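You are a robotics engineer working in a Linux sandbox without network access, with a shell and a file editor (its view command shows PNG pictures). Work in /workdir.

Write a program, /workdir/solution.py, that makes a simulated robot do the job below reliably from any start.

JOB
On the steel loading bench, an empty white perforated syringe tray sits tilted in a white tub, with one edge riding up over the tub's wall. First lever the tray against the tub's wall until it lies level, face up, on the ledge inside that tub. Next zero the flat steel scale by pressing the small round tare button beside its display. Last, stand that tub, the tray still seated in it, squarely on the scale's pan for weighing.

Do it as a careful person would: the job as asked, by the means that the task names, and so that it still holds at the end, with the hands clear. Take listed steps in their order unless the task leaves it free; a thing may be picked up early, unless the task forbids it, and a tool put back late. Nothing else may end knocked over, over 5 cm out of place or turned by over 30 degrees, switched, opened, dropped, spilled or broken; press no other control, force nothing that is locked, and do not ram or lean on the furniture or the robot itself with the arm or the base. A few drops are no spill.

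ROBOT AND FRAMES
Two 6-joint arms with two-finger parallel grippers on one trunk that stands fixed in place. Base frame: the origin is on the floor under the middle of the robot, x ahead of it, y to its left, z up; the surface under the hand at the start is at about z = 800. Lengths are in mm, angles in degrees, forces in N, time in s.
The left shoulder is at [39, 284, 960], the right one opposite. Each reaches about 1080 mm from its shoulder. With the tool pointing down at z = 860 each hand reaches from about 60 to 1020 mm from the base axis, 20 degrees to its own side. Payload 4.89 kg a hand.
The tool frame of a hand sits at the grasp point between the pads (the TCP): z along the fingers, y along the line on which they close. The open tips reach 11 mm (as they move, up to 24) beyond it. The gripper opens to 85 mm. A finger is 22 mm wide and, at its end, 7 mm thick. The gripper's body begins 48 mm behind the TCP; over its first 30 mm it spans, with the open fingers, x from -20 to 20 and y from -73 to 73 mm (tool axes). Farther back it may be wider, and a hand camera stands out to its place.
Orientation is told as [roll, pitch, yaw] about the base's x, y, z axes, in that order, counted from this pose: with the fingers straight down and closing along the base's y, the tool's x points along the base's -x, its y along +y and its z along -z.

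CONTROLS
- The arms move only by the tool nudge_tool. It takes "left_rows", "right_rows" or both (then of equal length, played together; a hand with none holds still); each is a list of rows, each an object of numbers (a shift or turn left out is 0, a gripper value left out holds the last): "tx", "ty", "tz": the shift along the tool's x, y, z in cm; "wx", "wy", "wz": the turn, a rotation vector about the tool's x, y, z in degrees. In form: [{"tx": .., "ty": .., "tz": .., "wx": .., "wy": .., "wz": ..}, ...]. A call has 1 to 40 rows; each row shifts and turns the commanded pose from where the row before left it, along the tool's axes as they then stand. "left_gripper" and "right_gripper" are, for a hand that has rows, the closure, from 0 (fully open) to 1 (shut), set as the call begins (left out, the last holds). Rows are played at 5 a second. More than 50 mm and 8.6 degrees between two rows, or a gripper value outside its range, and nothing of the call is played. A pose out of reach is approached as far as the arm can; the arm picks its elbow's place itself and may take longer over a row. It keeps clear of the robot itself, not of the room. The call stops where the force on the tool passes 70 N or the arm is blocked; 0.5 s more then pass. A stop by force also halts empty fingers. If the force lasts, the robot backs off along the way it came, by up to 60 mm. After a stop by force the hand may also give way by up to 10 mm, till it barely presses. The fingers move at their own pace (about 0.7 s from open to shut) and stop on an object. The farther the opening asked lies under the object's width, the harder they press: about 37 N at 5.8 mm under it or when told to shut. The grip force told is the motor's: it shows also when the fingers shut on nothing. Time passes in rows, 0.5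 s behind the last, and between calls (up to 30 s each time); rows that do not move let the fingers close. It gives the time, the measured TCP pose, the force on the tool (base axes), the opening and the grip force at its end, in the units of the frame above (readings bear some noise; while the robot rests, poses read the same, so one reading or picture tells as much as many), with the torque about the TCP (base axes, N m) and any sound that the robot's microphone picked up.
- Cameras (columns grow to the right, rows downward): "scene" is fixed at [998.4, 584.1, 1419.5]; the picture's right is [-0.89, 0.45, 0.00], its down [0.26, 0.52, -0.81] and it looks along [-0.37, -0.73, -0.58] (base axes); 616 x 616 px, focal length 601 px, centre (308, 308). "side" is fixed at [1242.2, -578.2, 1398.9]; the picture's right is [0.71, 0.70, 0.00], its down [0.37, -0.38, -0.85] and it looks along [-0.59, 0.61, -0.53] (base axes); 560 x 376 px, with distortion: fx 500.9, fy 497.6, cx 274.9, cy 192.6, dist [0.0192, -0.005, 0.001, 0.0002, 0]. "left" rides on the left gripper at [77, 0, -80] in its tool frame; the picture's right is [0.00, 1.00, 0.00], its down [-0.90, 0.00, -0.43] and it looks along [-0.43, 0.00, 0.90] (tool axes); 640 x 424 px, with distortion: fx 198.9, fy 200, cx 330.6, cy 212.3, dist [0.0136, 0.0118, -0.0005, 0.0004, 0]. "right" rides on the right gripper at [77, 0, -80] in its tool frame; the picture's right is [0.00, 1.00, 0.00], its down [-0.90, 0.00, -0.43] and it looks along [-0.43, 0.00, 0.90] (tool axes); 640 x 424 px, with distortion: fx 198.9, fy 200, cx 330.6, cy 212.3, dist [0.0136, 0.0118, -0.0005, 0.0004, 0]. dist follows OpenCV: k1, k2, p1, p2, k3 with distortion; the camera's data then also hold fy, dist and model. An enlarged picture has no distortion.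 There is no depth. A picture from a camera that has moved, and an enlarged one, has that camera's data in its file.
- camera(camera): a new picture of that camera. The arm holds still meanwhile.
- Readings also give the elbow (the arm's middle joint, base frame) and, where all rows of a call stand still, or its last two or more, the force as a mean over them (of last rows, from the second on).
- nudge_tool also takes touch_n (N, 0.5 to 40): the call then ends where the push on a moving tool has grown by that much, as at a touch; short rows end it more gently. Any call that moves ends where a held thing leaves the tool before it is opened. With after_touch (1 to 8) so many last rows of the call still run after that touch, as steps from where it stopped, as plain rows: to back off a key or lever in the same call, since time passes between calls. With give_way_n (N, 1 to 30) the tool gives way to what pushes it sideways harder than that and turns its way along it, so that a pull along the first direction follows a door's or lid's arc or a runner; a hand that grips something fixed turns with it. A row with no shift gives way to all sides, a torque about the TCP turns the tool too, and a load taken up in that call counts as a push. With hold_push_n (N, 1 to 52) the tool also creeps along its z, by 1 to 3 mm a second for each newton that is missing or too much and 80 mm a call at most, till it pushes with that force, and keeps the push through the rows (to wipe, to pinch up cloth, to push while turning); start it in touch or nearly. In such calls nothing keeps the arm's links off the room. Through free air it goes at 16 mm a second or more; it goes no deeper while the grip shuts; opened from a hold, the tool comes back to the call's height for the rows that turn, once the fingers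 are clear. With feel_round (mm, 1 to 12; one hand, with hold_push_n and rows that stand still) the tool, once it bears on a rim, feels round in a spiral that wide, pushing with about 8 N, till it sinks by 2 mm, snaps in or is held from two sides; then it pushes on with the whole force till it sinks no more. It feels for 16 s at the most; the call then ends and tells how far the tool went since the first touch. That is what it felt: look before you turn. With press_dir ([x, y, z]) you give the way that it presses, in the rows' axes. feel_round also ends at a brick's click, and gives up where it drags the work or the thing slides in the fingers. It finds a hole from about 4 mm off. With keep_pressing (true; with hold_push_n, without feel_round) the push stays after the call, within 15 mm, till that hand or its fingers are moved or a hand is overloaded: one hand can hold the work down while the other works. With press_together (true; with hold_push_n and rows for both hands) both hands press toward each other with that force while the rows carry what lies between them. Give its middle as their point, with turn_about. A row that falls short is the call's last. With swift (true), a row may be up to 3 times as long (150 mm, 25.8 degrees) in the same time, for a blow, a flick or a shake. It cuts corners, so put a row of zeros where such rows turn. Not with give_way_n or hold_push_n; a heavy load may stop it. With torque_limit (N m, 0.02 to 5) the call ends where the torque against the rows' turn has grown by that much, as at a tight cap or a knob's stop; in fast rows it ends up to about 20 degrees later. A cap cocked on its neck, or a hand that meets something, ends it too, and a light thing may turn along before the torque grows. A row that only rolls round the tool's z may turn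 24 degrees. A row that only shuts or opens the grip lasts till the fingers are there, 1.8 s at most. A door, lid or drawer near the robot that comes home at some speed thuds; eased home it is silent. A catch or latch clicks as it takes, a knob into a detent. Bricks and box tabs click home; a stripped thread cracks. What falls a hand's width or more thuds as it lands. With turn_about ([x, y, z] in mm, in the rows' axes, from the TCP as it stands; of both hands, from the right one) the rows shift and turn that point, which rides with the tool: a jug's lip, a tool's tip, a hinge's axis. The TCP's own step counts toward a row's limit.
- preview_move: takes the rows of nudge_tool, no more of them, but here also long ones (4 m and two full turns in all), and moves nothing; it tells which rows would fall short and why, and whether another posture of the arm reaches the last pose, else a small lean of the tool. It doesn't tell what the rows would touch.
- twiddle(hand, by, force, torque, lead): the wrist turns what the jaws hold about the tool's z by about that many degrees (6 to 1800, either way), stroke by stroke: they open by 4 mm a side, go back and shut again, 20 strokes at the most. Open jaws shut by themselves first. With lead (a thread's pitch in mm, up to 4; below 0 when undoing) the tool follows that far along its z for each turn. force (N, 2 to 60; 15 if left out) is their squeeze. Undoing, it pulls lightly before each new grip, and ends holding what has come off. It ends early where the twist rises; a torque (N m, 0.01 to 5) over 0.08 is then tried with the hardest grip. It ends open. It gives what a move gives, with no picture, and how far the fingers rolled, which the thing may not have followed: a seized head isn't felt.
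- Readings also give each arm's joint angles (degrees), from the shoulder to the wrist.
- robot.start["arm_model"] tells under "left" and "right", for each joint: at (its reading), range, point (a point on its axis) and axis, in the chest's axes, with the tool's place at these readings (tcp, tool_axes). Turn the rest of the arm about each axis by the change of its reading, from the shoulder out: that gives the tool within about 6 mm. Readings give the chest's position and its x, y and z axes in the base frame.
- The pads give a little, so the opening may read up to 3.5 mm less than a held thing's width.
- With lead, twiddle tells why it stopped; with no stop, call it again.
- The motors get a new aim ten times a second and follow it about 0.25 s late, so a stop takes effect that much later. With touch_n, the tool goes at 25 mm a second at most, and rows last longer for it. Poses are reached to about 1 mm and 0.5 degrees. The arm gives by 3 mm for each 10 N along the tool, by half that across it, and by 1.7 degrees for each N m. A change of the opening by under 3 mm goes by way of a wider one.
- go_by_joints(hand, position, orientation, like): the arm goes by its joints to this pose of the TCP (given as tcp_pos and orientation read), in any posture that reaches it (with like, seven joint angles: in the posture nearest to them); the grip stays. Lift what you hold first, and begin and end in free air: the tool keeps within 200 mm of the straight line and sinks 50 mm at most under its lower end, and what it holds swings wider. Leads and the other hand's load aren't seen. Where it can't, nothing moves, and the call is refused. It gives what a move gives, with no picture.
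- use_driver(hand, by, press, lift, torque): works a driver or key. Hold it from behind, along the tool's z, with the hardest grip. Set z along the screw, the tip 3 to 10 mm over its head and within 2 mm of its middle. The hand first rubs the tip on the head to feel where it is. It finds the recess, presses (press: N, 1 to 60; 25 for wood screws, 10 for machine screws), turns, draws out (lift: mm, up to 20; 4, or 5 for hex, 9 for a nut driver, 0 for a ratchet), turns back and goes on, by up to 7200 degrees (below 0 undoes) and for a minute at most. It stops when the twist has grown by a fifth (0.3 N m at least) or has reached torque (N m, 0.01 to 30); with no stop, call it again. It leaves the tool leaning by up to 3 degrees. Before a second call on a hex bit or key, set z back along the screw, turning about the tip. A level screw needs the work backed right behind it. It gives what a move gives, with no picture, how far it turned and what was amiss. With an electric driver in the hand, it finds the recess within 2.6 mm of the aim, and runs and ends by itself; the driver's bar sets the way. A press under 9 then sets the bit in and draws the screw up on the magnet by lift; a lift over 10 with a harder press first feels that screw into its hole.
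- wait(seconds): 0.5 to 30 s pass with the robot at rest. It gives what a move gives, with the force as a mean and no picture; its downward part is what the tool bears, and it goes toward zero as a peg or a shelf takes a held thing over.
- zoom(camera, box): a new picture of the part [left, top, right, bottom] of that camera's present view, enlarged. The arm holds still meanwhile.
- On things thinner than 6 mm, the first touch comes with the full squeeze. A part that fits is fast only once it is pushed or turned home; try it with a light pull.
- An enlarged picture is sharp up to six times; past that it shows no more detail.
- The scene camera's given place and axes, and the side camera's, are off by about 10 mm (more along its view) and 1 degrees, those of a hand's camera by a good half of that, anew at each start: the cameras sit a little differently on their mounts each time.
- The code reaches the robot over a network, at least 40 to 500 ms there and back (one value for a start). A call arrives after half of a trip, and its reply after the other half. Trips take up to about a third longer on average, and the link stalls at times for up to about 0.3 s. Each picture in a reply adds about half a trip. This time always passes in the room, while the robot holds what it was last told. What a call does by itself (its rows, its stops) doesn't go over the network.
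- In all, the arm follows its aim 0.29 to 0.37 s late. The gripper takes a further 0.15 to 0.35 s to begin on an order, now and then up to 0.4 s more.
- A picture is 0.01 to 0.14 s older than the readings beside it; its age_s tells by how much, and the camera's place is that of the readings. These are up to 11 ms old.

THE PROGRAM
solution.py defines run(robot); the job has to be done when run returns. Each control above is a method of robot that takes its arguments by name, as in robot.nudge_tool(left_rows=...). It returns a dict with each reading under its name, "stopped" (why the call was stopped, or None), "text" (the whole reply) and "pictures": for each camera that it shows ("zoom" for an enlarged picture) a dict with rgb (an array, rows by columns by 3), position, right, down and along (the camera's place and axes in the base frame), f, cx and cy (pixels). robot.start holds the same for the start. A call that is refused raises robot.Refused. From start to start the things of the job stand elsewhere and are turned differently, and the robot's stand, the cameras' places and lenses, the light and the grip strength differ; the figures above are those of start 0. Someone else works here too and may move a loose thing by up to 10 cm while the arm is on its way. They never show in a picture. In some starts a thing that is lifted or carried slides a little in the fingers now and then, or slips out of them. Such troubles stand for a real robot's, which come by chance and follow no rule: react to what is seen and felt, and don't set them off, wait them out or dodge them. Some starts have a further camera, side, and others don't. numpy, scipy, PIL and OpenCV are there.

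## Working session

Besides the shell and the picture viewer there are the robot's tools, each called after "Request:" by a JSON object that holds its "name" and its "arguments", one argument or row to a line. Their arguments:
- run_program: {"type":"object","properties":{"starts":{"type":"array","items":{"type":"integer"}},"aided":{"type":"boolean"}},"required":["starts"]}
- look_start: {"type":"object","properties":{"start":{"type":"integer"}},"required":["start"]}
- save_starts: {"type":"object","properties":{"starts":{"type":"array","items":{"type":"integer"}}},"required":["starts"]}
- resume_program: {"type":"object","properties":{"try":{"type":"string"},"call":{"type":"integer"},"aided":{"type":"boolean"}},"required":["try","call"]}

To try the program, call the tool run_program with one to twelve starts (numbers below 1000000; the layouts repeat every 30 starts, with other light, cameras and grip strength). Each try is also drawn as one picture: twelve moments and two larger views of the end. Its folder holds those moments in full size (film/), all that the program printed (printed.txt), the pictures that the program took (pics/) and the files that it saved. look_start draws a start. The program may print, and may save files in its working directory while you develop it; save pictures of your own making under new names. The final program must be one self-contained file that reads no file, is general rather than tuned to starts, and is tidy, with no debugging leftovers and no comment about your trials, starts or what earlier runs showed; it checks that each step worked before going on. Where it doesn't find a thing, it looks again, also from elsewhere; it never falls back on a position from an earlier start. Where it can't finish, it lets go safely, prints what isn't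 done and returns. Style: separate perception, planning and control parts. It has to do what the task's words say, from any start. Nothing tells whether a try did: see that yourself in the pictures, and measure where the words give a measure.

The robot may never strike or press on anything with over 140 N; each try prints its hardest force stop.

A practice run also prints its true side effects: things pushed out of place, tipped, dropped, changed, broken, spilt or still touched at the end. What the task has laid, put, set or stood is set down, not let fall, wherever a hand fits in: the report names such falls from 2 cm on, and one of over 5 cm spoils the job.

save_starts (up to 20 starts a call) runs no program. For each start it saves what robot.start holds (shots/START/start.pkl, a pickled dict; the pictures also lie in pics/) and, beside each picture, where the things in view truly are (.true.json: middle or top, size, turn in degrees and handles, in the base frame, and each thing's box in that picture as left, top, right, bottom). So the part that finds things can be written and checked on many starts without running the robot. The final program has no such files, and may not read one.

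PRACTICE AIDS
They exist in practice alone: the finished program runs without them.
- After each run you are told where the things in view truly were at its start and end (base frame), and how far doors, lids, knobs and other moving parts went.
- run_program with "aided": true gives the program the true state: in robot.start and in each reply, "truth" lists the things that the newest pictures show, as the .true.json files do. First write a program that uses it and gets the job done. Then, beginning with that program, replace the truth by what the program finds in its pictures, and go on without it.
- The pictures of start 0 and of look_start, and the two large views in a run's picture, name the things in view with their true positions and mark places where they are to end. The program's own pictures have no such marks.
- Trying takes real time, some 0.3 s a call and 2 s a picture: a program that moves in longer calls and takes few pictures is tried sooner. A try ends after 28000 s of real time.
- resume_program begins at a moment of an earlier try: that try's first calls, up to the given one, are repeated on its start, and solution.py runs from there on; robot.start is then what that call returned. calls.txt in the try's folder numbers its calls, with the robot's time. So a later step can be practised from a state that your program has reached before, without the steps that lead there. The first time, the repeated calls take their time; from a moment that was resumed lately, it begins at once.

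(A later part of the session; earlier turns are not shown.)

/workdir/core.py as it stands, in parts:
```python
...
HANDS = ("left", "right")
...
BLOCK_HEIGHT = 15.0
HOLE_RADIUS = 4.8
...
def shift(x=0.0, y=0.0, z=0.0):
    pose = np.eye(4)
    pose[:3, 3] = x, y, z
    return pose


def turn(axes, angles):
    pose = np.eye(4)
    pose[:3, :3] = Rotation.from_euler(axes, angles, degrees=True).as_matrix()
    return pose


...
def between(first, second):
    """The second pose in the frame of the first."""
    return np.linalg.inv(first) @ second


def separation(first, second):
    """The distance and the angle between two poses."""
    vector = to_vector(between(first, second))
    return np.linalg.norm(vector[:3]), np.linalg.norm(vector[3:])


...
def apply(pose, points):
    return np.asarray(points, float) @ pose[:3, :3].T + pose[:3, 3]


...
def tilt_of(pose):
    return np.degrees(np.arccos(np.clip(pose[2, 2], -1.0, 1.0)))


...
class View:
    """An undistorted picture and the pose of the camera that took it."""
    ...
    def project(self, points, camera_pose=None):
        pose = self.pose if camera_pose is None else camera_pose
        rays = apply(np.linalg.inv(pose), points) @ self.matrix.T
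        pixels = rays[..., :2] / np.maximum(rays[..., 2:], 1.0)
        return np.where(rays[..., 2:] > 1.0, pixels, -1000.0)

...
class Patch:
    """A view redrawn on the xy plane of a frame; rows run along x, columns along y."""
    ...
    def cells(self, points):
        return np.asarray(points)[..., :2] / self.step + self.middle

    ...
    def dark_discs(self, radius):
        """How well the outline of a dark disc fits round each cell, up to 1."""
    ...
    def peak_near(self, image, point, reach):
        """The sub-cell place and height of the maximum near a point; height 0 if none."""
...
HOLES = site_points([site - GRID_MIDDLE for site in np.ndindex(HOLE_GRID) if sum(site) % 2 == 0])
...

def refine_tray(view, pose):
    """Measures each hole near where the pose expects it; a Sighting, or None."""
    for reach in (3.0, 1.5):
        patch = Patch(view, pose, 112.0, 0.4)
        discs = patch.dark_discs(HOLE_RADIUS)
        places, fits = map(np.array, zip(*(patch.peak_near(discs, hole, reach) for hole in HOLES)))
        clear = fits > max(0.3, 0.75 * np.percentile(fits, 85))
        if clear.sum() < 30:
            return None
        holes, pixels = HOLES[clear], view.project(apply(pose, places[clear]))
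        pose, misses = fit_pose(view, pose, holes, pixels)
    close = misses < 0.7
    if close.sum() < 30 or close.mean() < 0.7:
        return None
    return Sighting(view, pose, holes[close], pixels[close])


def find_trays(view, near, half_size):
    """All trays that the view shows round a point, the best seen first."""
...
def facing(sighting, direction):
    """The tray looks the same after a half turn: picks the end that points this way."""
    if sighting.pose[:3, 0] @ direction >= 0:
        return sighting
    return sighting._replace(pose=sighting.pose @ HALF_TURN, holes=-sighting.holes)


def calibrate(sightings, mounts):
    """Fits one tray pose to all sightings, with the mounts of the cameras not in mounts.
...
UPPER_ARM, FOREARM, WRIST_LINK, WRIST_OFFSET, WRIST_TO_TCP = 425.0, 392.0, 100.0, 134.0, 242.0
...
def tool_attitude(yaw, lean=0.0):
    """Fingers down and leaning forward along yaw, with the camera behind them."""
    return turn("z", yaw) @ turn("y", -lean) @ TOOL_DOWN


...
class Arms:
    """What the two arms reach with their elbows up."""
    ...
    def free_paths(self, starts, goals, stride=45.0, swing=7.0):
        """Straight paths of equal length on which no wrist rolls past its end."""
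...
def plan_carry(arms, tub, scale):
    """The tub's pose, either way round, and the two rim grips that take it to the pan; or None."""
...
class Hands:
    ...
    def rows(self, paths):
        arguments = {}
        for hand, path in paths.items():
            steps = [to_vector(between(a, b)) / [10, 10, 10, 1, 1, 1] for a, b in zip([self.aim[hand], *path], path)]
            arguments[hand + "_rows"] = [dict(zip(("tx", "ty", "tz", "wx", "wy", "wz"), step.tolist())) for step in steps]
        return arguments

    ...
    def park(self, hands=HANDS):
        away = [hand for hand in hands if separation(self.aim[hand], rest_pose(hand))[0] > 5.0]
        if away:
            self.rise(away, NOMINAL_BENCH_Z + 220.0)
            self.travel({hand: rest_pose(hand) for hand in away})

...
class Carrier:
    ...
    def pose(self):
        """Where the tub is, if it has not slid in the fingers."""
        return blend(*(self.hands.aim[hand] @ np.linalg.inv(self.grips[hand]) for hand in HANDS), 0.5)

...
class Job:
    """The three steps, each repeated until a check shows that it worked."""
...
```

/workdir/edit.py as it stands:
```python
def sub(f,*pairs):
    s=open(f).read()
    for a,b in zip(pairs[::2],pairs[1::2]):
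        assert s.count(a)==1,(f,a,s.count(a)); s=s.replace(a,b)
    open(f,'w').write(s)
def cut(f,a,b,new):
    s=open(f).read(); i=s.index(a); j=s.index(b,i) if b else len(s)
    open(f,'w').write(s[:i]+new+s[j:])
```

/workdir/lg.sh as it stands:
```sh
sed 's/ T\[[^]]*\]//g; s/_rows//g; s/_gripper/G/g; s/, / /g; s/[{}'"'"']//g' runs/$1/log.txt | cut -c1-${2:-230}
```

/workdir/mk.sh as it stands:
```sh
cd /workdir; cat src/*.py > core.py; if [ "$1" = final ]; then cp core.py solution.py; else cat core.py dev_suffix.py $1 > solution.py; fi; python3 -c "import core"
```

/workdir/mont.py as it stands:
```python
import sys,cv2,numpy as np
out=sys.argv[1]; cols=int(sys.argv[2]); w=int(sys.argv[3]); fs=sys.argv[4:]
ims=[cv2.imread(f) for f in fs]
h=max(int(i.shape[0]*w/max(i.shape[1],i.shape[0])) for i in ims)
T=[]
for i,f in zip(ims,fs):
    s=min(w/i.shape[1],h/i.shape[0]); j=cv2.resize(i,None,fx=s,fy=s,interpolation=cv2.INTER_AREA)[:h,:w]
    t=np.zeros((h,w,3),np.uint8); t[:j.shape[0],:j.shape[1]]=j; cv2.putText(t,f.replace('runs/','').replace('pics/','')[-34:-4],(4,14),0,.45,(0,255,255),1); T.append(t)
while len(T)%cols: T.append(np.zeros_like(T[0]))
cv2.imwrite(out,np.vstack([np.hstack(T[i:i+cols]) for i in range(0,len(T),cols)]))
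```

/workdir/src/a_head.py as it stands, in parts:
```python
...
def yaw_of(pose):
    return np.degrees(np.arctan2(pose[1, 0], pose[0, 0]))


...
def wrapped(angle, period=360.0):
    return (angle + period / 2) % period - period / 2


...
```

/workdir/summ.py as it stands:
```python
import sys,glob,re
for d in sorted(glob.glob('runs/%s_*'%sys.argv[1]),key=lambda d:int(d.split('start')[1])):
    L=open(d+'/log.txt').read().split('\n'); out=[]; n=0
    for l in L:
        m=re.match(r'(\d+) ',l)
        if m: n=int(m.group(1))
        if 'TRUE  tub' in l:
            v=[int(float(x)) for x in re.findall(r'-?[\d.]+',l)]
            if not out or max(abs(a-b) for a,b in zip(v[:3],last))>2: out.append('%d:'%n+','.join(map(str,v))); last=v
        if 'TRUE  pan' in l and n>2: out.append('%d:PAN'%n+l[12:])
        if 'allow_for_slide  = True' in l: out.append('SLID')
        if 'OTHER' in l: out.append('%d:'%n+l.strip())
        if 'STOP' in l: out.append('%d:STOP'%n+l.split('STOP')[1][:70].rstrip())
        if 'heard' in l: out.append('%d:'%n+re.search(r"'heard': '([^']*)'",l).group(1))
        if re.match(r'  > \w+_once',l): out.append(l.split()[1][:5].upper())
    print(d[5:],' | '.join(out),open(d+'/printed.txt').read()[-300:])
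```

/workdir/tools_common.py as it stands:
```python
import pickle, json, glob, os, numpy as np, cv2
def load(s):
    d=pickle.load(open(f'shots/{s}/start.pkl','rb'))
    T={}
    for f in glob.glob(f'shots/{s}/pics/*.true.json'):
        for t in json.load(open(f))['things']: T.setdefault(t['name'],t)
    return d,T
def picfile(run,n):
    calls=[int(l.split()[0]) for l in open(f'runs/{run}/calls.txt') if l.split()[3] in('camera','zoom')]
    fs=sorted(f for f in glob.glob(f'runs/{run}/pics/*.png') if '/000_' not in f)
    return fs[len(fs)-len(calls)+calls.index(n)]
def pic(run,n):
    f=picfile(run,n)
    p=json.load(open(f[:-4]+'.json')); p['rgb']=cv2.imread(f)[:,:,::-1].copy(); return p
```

```bash
cd /workdir && python3 summ.py 016
```

```text
016_start1 1:598,-249,848,-2,0 | LEVER | 30:click | PRESS | 43:STOP row 9 (right hand): touch | 45:599,-249,890,-2,0 | SLID | 47:598,-248,894,-2,0 | 49:611,-125,894,-1,0 | 51:625,-2,894,-1,0 | 53:638,121,894,0,0 | 55:768,122,894,0,0 | 57:898,123,894,0,0 | 59:898,123,874,0,0 | 60:STOP row 14 (left hand): touch | 60:898,124,867,0,0 | CARRY 
016_start13 1:505,-213,848,173,0 | LEVER | 30:click | PRESS | 45:505,-213,893,174,0 | SLID | 47:501,-210,893,173,1 | 49:536,-101,894,175,1 | SLID | 51:539,-102,894,175,1 | 53:576,5,892,177,1 | 55:613,114,894,178,1 | SLID | 59:614,111,894,178,0 | SLID | 60:611,114,894,178,1 | 62:648,223,894,-180,1 | SLID | 65:651,220,895,-180,0 | 68:784,220,894,-179,0 | SLID | 71:781,220,894,-180,0 | SLID | 73:778,223,895,180,1 | 75:907,221,890,180,2 | SLID | 77:909,223,894,180,1 | 79:909,224,874,180,1 | 80:STOP row 11 (left hand): touch | 80:909,224,868,180,0 | CARRY 
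016_start14 1:651,-264,848,-66,0 | LEVER | 30:click | PRESS | 45:650,-264,894,-66,0 | 47:646,-156,895,-49,0 | 49:643,-48,895,-33,0 | 51:638,61,895,-17,0 | 53:633,170,894,0,0 | 55:763,170,896,0,0 | 57:892,170,895,0,0 | 59:893,170,875,0,0 | 60:STOP row 15 (right hand): touch | 60:892,170,867,0,0 | CARRY 
016_start15 1:498,-209,848,150,0 | LEVER | 31:click | PRESS | 43:STOP row 9 (left hand): touch | 45:496,-210,891,150,0 | SLID | 47:498,-208,895,150,0 | 49:557,-111,894,160,0 | 51:617,-15,891,170,1 | SLID | 53:617,-17,894,170,0 | 55:678,79,894,-180,0 | 57:808,80,894,-180,0 | 59:938,80,887,-180,1 | SLID | 61:937,80,894,-180,0 | 63:937,80,874,-180,0 | 64:STOP row 14 (left hand): touch | 64:936,80,866,-180,0 | CARRY 
016_start16 1:522,-99,848,-131,0 | LEVER | 30:click | PRESS | 45:522,-99,893,-131,0 | 47:564,-9,894,-147,0 | 49:607,80,893,-164,0 | 51:650,170,893,-180,0 | 53:780,170,893,-180,0 | 55:910,171,893,180,0 | 57:910,170,873,180,0 | 58:STOP row 11 (left hand): touch | 58:910,170,866,180,0 | CARRY 
016_start17 1:501,-287,848,-22,0 | LEVER | 30:click | PRESS | 45:500,-289,893,-22,1 | SLID | 49:546,-184,894,-16,0 | 51:591,-82,893,-10,0 | 53:636,19,893,-5,0 | 55:680,121,894,1,0 | 57:767,122,893,1,0 | 59:854,123,894,1,0 | 61:940,123,893,1,0 | 63:941,123,873,1,0 | 64:STOP row 13 (left hand): touch | 64:940,124,867,1,0 | CARRY 
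016_start18 1:535,-236,848,5,0 | LEVER | 30:click | PRESS | 45:536,-236,894,5,0 | SLID | 47:535,-233,893,5,0 | 49:544,-131,892,3,1 | SLID | 55:556,-31,895,3,1 | 57:567,69,895,2,0 | 60:576,171,895,0,1 | 63:708,173,894,0,1 | 65:839,172,894,1,1 | 68:839,172,873,0,0 | 69:STOP row 12 (right hand): touch | 69:839,173,867,0,0 | CARRY 
016_start19 1:632,-261,848,-66,0 | LEVER | 30:click | PRESS | 45:631,-261,894,-66,0 | 47:648,-133,894,-44,0 | 49:665,-4,895,-22,0 | 51:680,126,895,0,0 | 53:810,126,895,0,0 | 55:940,127,895,0,1 | 57:940,126,875,0,1 | 58:STOP row 12 (left hand): touch | 58:940,127,867,0,0 | CARRY 
016_start20 1:555,-65,848,97,0 | LEVER | 30:click | PRESS | 45:556,-65,895,97,0 | SLID | 49:576,-3,893,125,1 | 51:599,56,893,152,1 | 53:623,114,894,-180,1 | 55:753,115,892,-180,1 | 57:883,115,891,-180,1 | SLID | 59:884,117,894,-180,1 | 61:884,117,873,-180,1 | 62:STOP row 11 (right hand): touch | 62:883,117,867,-180,0 | CARRY 
```

```bash
cd /workdir && sh lg.sh 016_start13 200 | grep -E "calibrate |sight_tray|TRUE tray|slide  = T|^(45|47|49|51) " | sed 's/  > sight_tray [a-z]* = //' | sed -n '9,50p'; python3 -c "
from tools_common import *
import os
os.system('python3 mont.py tmp/m.png 3 560 '+' '.join([picfile('016_start13',n) for n in (46,56,57)]+[picfile('016_start18',n) for n in (46,50,51)]))"
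```

```text
  > calibrate  = ([591.3 -222.6 908.2 y173.6 t11.6] left:[0.6 7.0 5.0 y-0.3 t1.2] right:[-1.4 -1.4 0.1 y0.4 t0.9] scene:[4.5 0.4 -16.6 y-0.3 t0.4] side:[0.1 0.8 -5.4 y0.1 t0.5] 0.35)
S(scene,153,[591.8 -222.1 908.8 y173.6 t11.6])
   TRUE tray [507.0 -213.0 875.0] 174.0 0
S(right,159,[507.1 -212.7 884.4 y173.6 t0.1])
S(right,160,[507.0 -212.8 884.4 y-6.4 t0.1])
S(left,135,[509.8 -214.2 884.4 y-6.2 t1.0])
   TRUE tray [507.0 -214.0 875.0] 174.0 0
45 nudge 93.2 left: 5 right: 5 | [520.6 -98.8 943.9] [-0.6 -14.1 -6.2] F[0.2 -7.4 -0.6] g11.9/20.6 | [478.4 -325.3 942.7] [0.6 -34.9 -6.3] F[0.4 6.2 1.0] g12.2/19.8  
   TRUE tray [508.0 -214.0 920.0] 174.0 0
S(left,92,[511.3 -215.3 929.2 y174.1 t1.0])
  > allow_for_slide  = True
47 nudge 94.8 left: 2 right: 2 | [517.5 -96.5 944.7] [-0.2 -14.9 -7.1] F[-0.8 -5.9 -3.5] g11.9/20.4 | [473.6 -322.7 944.4] [0.9 -36.0 -7.3] F[1.4 5.6 -0.7] g12.2/20.8  
   TRUE tray [503.0 -211.0 920.0] 173.0 1
S(left,94,[506.7 -213.1 928.7 y173.3 t1.0])
49 nudge 98.3 left: 11 right: 11 | [549.1 11.7 947.3] [-0.3 -15.0 -5.4] F[-2.2 -2.7 -3.2] g11.9/21.2 | [511.4 -215.2 945.1] [0.7 -36.0 -5.8] F[1.9 2.9 0.7] g12.4/20.6  
   TRUE tray [538.0 -103.0 921.0] 175.0 1
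S(left,94,[541.3 -105.0 930.4 y-5.2 t1.6])
  > allow_for_slide  = True
51 nudge 99.9 left: 2 right: 2 | [551.8 13.0 944.0] [-1.9 -15.2 -4.7] F[-1.7 -2.4 -2.4] g11.9/21.1 | [515.0 -214.3 947.8] [-1.4 -36.2 -4.2] F[1.3 2.9 -0.7] g12.4/20.2  
   TRUE tray [541.0 -103.0 921.0] 175.0 1
S(left,93,[544.6 -104.1 930.1 y-4.9 t0.1])
   TRUE tray [578.0 5.0 919.0] 177.0 1
S(left,93,[581.3 3.5 928.5 y177.2 t0.4])
   TRUE tray [614.0 113.0 921.0] 178.0 1
   TRUE tray [614.0 113.0 920.0] 178.0 1
None
S(right,100,[614.6 113.9 929.3 y178.4 t1.2])
  > allow_for_slide  = True
   TRUE tray [617.0 111.0 921.0] 178.0 0
   TRUE tray [617.0 110.0 921.0] 178.0 0
S(left,94,[620.4 109.2 930.5 y-1.3 t0.8])
  > allow_for_slide  = True
   TRUE tray [612.0 114.0 921.0] 178.0 1
S(left,94,[616.0 112.2 929.8 y-1.4 t0.1])
   TRUE tray [650.0 222.0 921.0] -180.0 1
None
S(right,101,[649.7 222.9 930.3 y0.0 t1.1])
  > allow_for_slide  = True
   TRUE tray [653.0 219.0 922.0] -180.0 0
None
S(right,95,[653.5 219.3 930.7 y0.2 t0.1])
   TRUE tray [786.0 219.0 921.0] -179.0 0
```

View /workdir/tmp/m.png

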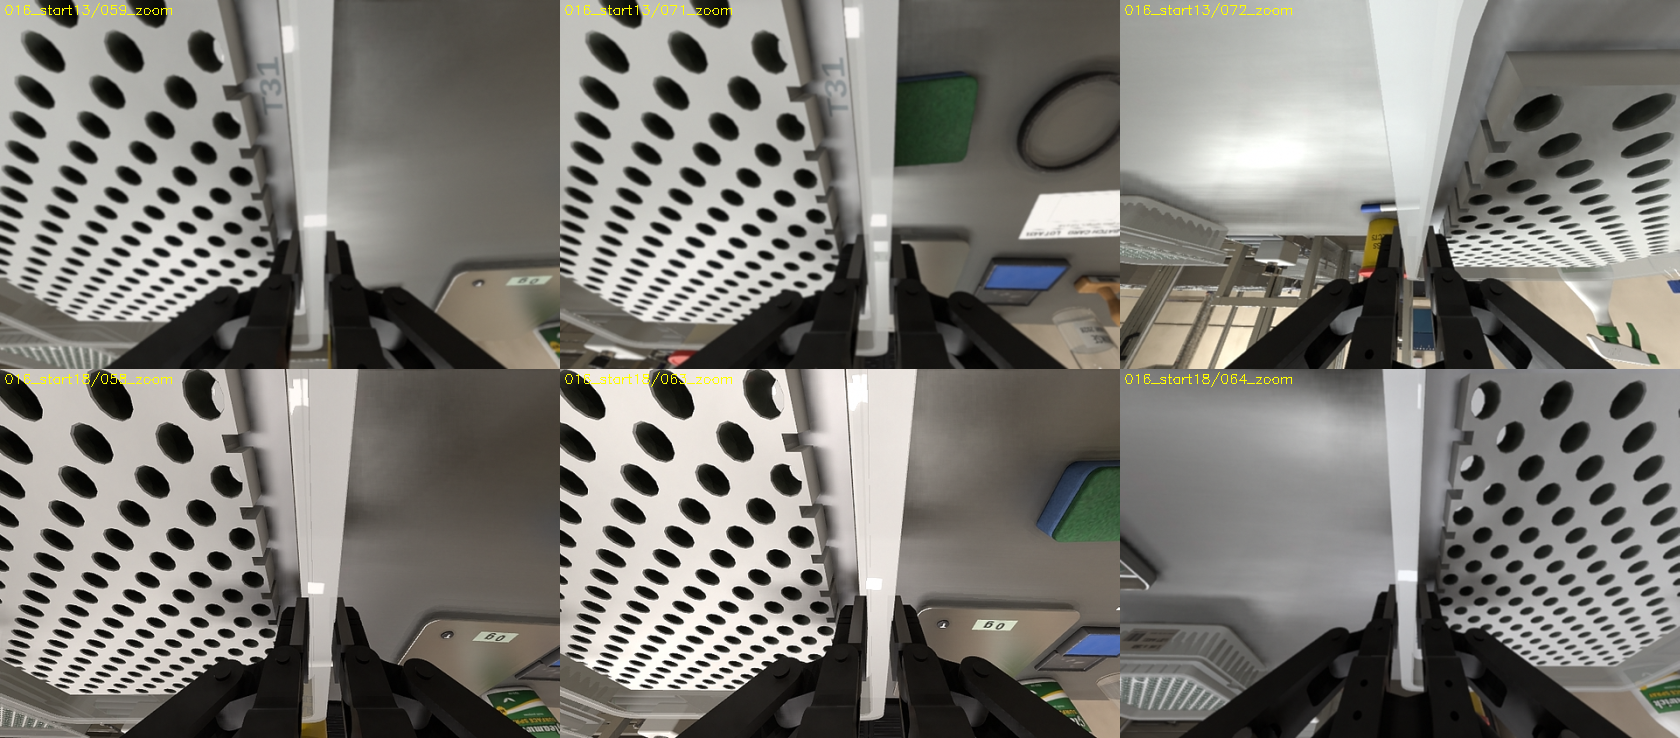

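```bash
cd /workdir && sh lg.sh 016_start13 200 | sed -n '5,10p'; cat > t6.py <<'E'
from tools_common import *
from core import *
import re,sys
np.set_printoptions(suppress=True,precision=2,linewidth=170)
for run in sys.argv[1:]:
    L=open(f'runs/{run}/log.txt').read().split('\n'); print(run)
    for i,l in enumerate(L):
        m=re.search(r'sight_tray (\w+) = S\(\w+,(\d+),\[(\S+) (\S+) (\S+)',l)
        z=re.match(r'(\d+) zoom',l)
        if z: n=int(z.group(1))
        if m and n<48 and m.group(1) in HANDS:
            p=pic(run,n); v=View(m.group(1),p,np.eye(4)); s=find_trays(v,[float(x) for x in m.groups()[2:]],250)
            if not s: print(n,None); continue
            s=s[0]; r=v.project(apply(s.pose,s.holes))-s.pixels
            print(n,m.group(1),len(s.holes),p['rgb'].shape,round(p['f']),p.get('age_s'),'res',np.round(np.median(np.linalg.norm(r,axis=1)),2),'dist',round(np.linalg.norm(v.pose[:3,3]-s.pose[:3,3])))
E
python3 t6.py 016_start13; python3 -c "
from tools_common import *
import os
os.system('python3 mont.py tmp/m.png 2 700 '+' '.join([picfile('016_start13',n) for n in (4,11)]))"
```

```text
  > search_tilted_tray  = [578.9 -233.4 902.1 y-6.7 t11.5]
2 nudge 3.8 right: 10 | [421.5 -557.8 1132.1] [0.0 0.0 0.0] F[1.1 0.2 -1.1] g85.1/0.0  
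3 nudge 6.7 left: 11 leftG: 0.0 | [546.1 -192.5 1082.0] [0.2 -23.6 -51.6] F[-0.4 0.1 -0.2] g85.3/0.1  
4 zoom left [152 0 502 247] 
  > sight_tray left = S(left,149,[587.5 -220.8 909.3 y173.3 t12.5])
5 zoom scene [151 176 336 302] 
016_start13
4 left 149 (422, 640, 3) 351 0.037 res 0.35 dist 263
9 right 157 (422, 640, 3) 355 0.036 res 0.12 dist 269
11 right 154 (422, 640, 3) 339 0.046 res 0.22 dist 278
13 right 156 (422, 640, 3) 337 0.042 res 0.17 dist 276
15 right 160 (422, 640, 3) 354 0.029 res 0.05 dist 274
22 right 159 (422, 640, 3) 346 0.023 res 0.08 dist 287
37 right 160 (422, 640, 3) 346 0.017 res 0.08 dist 279
40 left 134 (422, 640, 3) 269 0.029 res 0.13 dist 201
46 left 92 (422, 640, 3) 231 0.018 res 0.15 dist 165
```

View /workdir/tmp/m.png

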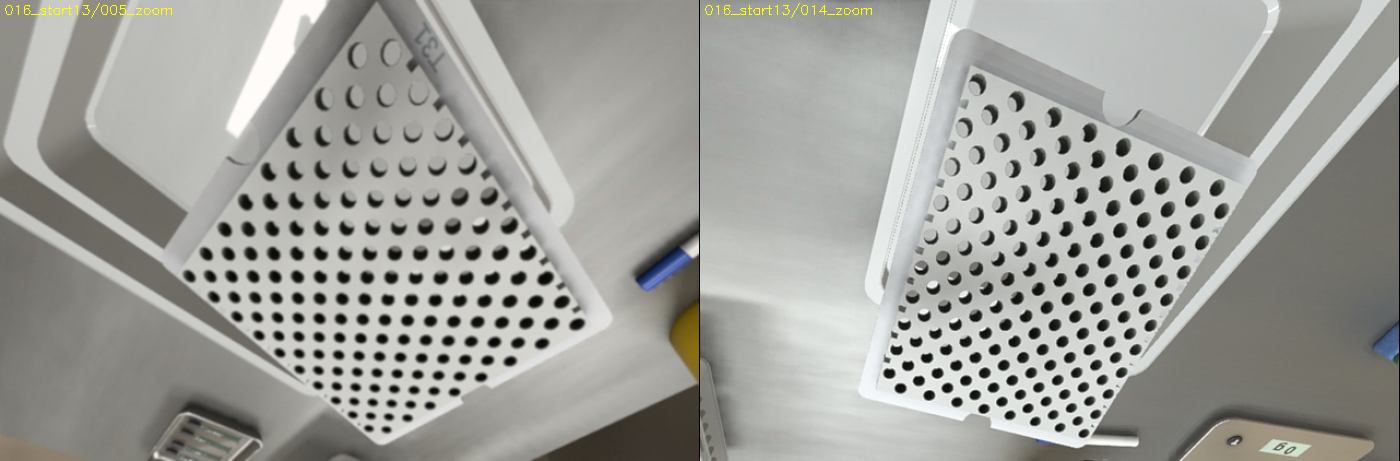

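```bash
cd /workdir && cat > t7.py <<'E'
from tools_common import *
from core import *
import re,sys
from multiprocessing import Pool
np.set_printoptions(suppress=True,precision=1,linewidth=170)
cv2.setNumThreads(1)
def one(d):
    run=d[5:]; L=open(d+'/log.txt').read().split('\n'); S=[]; cal=None; later=[]
    for l in L:
        m=re.search(r'sight_tray (\w+) = S\(\w+,(\d+),\[(\S+) (\S+) (\S+)',l); z=re.match(r'(\d+) zoom',l)
        if z: n=int(z.group(1))
        if m: (S if cal is None else later).append((m.group(1),n,[float(x) for x in m.groups()[2:]]))
        if '> calibrate ' in l: cal=1
        if 'plan_carry' in l: k=len(later)
    see=lambda c,n,near,M: find_trays(View(c,pic(run,n),M.get(c,np.eye(4))),near,230)[0]
    p,M,w=calibrate([see(*s,{}) for s in S],{})
    a,b=see(*later[k-1],M),see(*later[k],M)
    return np.r_[separation(a.pose,facing(b,a.pose[:3,0]).pose),tilt_of(a.pose),tilt_of(b.pose),a.pose[2,3]-885,b.pose[2,3]-885,w]
R=np.array(Pool(2).map(one,sorted(glob.glob('runs/01[346]_*'))))
print('dist ang tiltA tiltB zA zB w'); print(np.round(R.mean(0),2).tolist(),np.round(abs(R).max(0),2).tolist())
E
export OMP_NUM_THREADS=1 OPENBLAS_NUM_THREADS=1; python3 t7.py
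python3 - <<'E'
from edit import *
sub('src/b_perc.py','''        if clear.sum() < 30:
            return None
''','''        if clear.sum() < 30:
            return None
        if (clear & ~seen_through(view, pose)).sum() >= 80:
            clear &= ~seen_through(view, pose)
''','''def refine_tray(''','''def seen_through(view, pose):
    """Which holes the camera looks through: they show as crescents and are hard to centre."""
    rays = between(pose, view.pose)[:3, 3] - HOLES
    return np.linalg.norm(rays[:, :2], axis=1) * BLOCK_HEIGHT < 2 * HOLE_RADIUS * rays[:, 2]


def refine_tray(''')
E
sh mk.sh; python3 t7.py; cat t_plan.py
```

```text
dist ang tiltA tiltB zA zB w
[0.97, 0.24, 0.12, 0.22, -0.53, -0.28, 0.27] [3.12, 0.9, 0.24, 0.95, 1.3, 1.09, 0.55]
dist ang tiltA tiltB zA zB w
[0.93, 0.22, 0.13, 0.21, -0.47, -0.29, 0.26] [3.12, 0.96, 0.34, 0.95, 1.19, 1.05, 0.54]
from tools_common import *
from core import *
import time
rng=np.random.default_rng(0)
for s in range(30):
    d,T=load(s); A=Arms(d); t=T['empty syringe tub']
    tub=shift(*t['centre'][:2],800)@turn('z',t['yaw']); sc=shift(*T['kitchen scale pan']['top'])
    t_=T['empty syringe tray']; tray=shift(*t_['centre'])@turn('z',t_['yaw'])@turn('y',11.63)@shift(z=9.5)
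    t0=time.time(); p=plan_carry(A,tub,sc); dt=time.time()-t0
    ok=0
    for k in range(4):
        a=rng.uniform(0,6.28); ok+=plan_carry(A,shift(100*np.cos(a),100*np.sin(a))@tub,sc) is not None
    pr=plan_press(A,sc)
    print(s,t['centre'][:2],t['yaw'],sc[:2,3],None if p is None else (round(yaw_of(p[0])),[(int(g[0,3]),round(180-tilt_of(g))) for g in p[1].values()]),ok,'%.1fs'%dt,plan_lever(A,tray,6)[0],pr[0],round(180-tilt_of(pr[1])))
```

```bash
cd /workdir && export OMP_NUM_THREADS=1 OPENBLAS_NUM_THREADS=1; cp src/b_perc.py tmp/b.bak
for v in "s/>= 80:/>= 45:/" "s/>= 80:/>= 45:/;s/axis=1) \* BLOCK_HEIGHT </axis=1) * TRAY_HEIGHT </" "s/>= 80:/>= 180:/;s/0.75 \* np.percentile(fits, 85)/0.9 * np.percentile(fits, 85)/"; do sed "$v" tmp/b.bak > src/b_perc.py; sh mk.sh; python3 t7.py 2>&1 | tail -1; done; cp tmp/b.bak src/b_perc.py; sh mk.sh
cat > t8.py <<'E'
from tools_common import *
from core import *
v=View('left',pic('016_start13',4),np.eye(4)); s=find_trays(v,(587,-220,909),250)[0]
P=Patch(v,s.pose,112.,0.25); im=np.clip(np.exp(P.colour)-20,0,255).astype(np.uint8)[:,:,::-1].copy()
patch=Patch(v,s.pose,112.,.4); discs=patch.dark_discs(HOLE_RADIUS); th=seen_through(v,s.pose)
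for h,t in zip(HOLES,th):
    q,f=patch.peak_near(discs,h,1.5); a=P.cells(h)[::-1].astype(int); b=P.cells(h+10*(q-h))[::-1].astype(int)
    cv2.line(im,tuple(a),tuple(b),(0,0,255) if t else (0,255,0),2); cv2.putText(im,'%d'%(f*100),tuple(a+[12,-12]),0,.4,(255,0,0))
cv2.imwrite('tmp/m.png',im)
E
python3 t8.py
```

```text
[0.81, 0.16, 0.12, 0.16, -0.44, -0.27, 0.25] [1.17, 0.37, 0.26, 0.32, 1.19, 1.11, 0.49]
[0.82, 0.17, 0.13, 0.17, -0.52, -0.3, 0.25] [1.55, 0.36, 0.26, 0.37, 1.31, 1.19, 0.52]
[1.04, 0.23, 0.13, 0.24, -0.53, -0.26, 0.24] [3.85, 1.23, 0.35, 1.31, 1.21, 1.03, 0.47]
```

View /workdir/tmp/m.png

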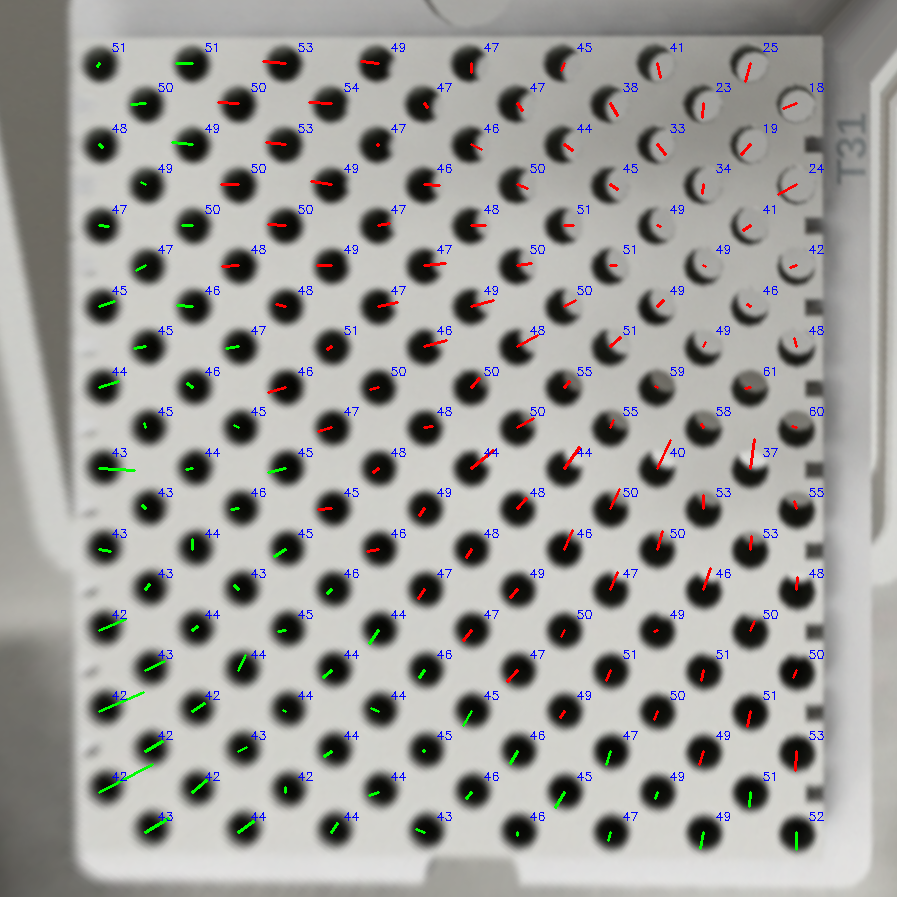

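```bash
cd /workdir && export OMP_NUM_THREADS=1 OPENBLAS_NUM_THREADS=1; cat > t9.py <<'E'
from tools_common import *
from core import *
from multiprocessing import Pool
def one(s):
    d,T=load(s); A=Arms(d); t=T['empty syringe tub']; out=[]
    tub=shift(*t['centre'][:2],800)@turn('z',t['yaw']); sc=shift(*T['kitchen scale pan']['top'])
    for a in range(0,360,45):
        u=shift(100*np.cos(np.radians(a)),100*np.sin(np.radians(a)))@tub
        if plan_carry(A,u,sc) is None: out.append((s,a,u[:2,3].round().tolist(),t['yaw'],sc[:2,3].tolist()))
    return out
for o in sum(Pool(2).map(one,range(30)),[]): print(o)
E
time python3 t9.py
```

```text
(3, 180, [436.0, -229.0], -144.0, [973.0, 220.0])
(13, 180, [405.0, -213.0], 173.0, [914.0, 220.0])
(13, 225, [434.0, -284.0], 173.0, [914.0, 220.0])
(15, 180, [398.0, -209.0], 150.0, [938.0, 78.0])
(15, 225, [427.0, -280.0], 150.0, [938.0, 78.0])
(17, 135, [430.0, -216.0], -22.0, [938.0, 121.0])
(17, 180, [401.0, -287.0], -22.0, [938.0, 121.0])
(17, 225, [430.0, -358.0], -22.0, [938.0, 121.0])
(25, 315, [785.0, -204.0], 88.0, [949.0, 170.0])
(28, 225, [425.0, -323.0], -55.0, [923.0, 170.0])
real	0m14.701s
user	0m28.114s
sys	0m0.114s
```

```bash
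cd /workdir && cat > x_reach.py <<'E'
def run(robot):
    job=Job(robot); h=job.hands; A=job.arms; h.park(); rng=np.random.default_rng(0); f=open('reach.txt','w')
    b=A.base['right']; n=0
    while n<150:
        P=shift(rng.uniform(280,480),rng.uniform(-520,-150),rng.choice([900,950,1080]))@tool_attitude(rng.uniform(-70,70),rng.uniform(0,40))
        w=P[:3,3]-WRIST_TO_TCP*P[:3,2]; r=np.linalg.norm((w-b)[:2])
        if not 150<r<290: continue
        n+=1; t=robot.preview_move(**h.rows(A.free_paths(h.aim,{'right':P})))['text']
        print(round(r),P[:3,3].round(),round(180-tilt_of(P)),round(wrapped(yaw_of(P)+180)),t[:170],file=f)
E
sh mk.sh x_reach.py
```

```text
(no output)
```

Request:
{"name": "run_program", "arguments": {
  "starts": [6],
  "aided": true
}}

```text
start 6: the program ran to its end; ended at 22 s after 151 calls; force stops 0; side effects: none; picture: runs/017_start6/film.png
truly, at the start (base frame, mm): empty syringe tray middle [609.0, -350.0, 900.0], turned 3.0 degrees; seat of tub A438 top [698.0, -346.0, 866.0], turned 3.0 degrees; tare button middle [844.0, -8.0, 819.0], slid to -0.0 (shut 0.0, open 2.0); empty syringe tub middle [698.0, -346.0, 848.0], turned 3.0 degrees; kitchen scale pan top [988.0, 70.0, 818.0], turned -90.0 degrees; sponge middle [660.0, 100.0, 816.0]
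truly, at the end (base frame, mm): empty syringe tray middle [609.0, -350.0, 900.0], turned 3.0 degrees; seat of tub A438 top [698.0, -346.0, 866.0], turned 3.0 degrees; tare button middle [844.0, -8.0, 819.0], slid to -0.0 (shut 0.0, open 2.0); empty syringe tub middle [698.0, -346.0, 848.0], turned 3.0 degrees; kitchen scale pan top [988.0, 70.0, 818.0], turned -90.0 degrees; tip cap middle [677.0, -684.0, 808.0], turned -87.0 degrees; tip cap middle [677.0, -711.0, 808.0], turned -92.0 degrees; wiping cloth middle [728.0, 568.0, 801.0], its own corners [[625.0, 668.0, 803.0], [626.0, 471.0, 801.0], [824.0, 471.0, 801.0], [823.0, 668.0, 802.0]], 100% lying open
truly, parts that move: tare button slides from 0 (shut) to 2 (open) mm: -0 at the start, -0 to -0 on the way, -0 at the end
```

```bash
cd /workdir && sort -n runs/017_start6/reach.txt | grep "fall short" | tail -12 | cut -c1-200; sort -n runs/017_start6/reach.txt | grep -c "fall short";  sort -n runs/017_start6/reach.txt | grep -v "fall short" | head -5 | cut -c1-200
```

```text
192 [ 283. -240.  950.] 37 2 right hand would fall short: row 9 (row 9: the arm would meet the robot's body; short by 38.0 mm and 4.0 degrees; no clear posture reaches the last pose from here; it doe
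195 [ 298. -459.  900.] 25 42 right hand would fall short: row 7, 8 (row 7: the arm would meet the robot's body; short by 9.0 mm and 2.0 degrees; no clear posture reaches the last pose from here; it d
205 [ 335. -493.  900.] 32 26 right hand would fall short: row 6 (row 6: the arm would meet the robot's body; short by 4.0 mm and 1.0 degrees; no clear posture reaches the last pose from here; it does
206 [ 281. -491.  900.] 9 25 right hand would fall short: row 7 (row 7: the arm would meet the robot's body; short by 5.0 mm and 0.0 degrees; no clear posture reaches the last pose from here; it does
206 [ 313. -374.  900.] 22 57 right hand would fall short: row 9 (row 9: the arm would meet the robot's body; short by 22.0 mm and 4.0 degrees; no clear posture reaches the last pose from here; it doe
214 [ 360. -411.  900.] 23 -19 right hand would fall short: row 7 (row 7: the arm would meet the robot's body; short by 9.0 mm and 1.0 degrees; no clear posture reaches the last pose from here; it doe
215 [ 345. -255.  950.] 40 -2 right hand would fall short: row 9 (row 9: the arm would meet the robot's body; short by 24.0 mm and 3.0 degrees; no clear posture reaches the last pose from here; it doe
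220 [ 318. -495.  900.] 33 38 right hand would fall short: row 8 (row 8: the arm would meet the robot's body; short by 16.0 mm and 3.0 degrees; no clear posture reaches the last pose from here; it doe
222 [ 405. -316.  900.] 37 33 right hand would fall short: row 8 (row 8: the arm would meet the robot's body; short by 25.0 mm and 4.0 degrees; no clear posture reaches the last pose from here; it doe
236 [ 379. -324.  900.] 29 -12 right hand would fall short: row 8 (row 8: the arm would meet the robot's body; short by 6.0 mm and 1.0 degrees; no clear posture reaches the last pose from here; it doe
238 [ 310. -488.  900.] 36 50 right hand would fall short: row 9 (row 9: the arm would meet the robot's body; short by 26.0 mm and 6.0 degrees; no clear posture reaches the last pose from here; it doe
242 [ 448. -459.  900.] 38 3 right hand would fall short: row 6 (row 6: the arm would meet the robot's body; short by 9.0 mm and 1.0 degrees; no clear posture reaches the last pose from here; it does
27
158 [ 286. -274. 1080.] 32 11 every row is in reach
159 [ 343. -381. 1080.] 33 -4 every row is in reach
172 [ 288. -257. 1080.] 33 10 every row is in reach
174 [ 281. -238. 1080.] 34 65 every row is in reach
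176 [ 287. -391. 1080.] 19 47 every row is in reach
```

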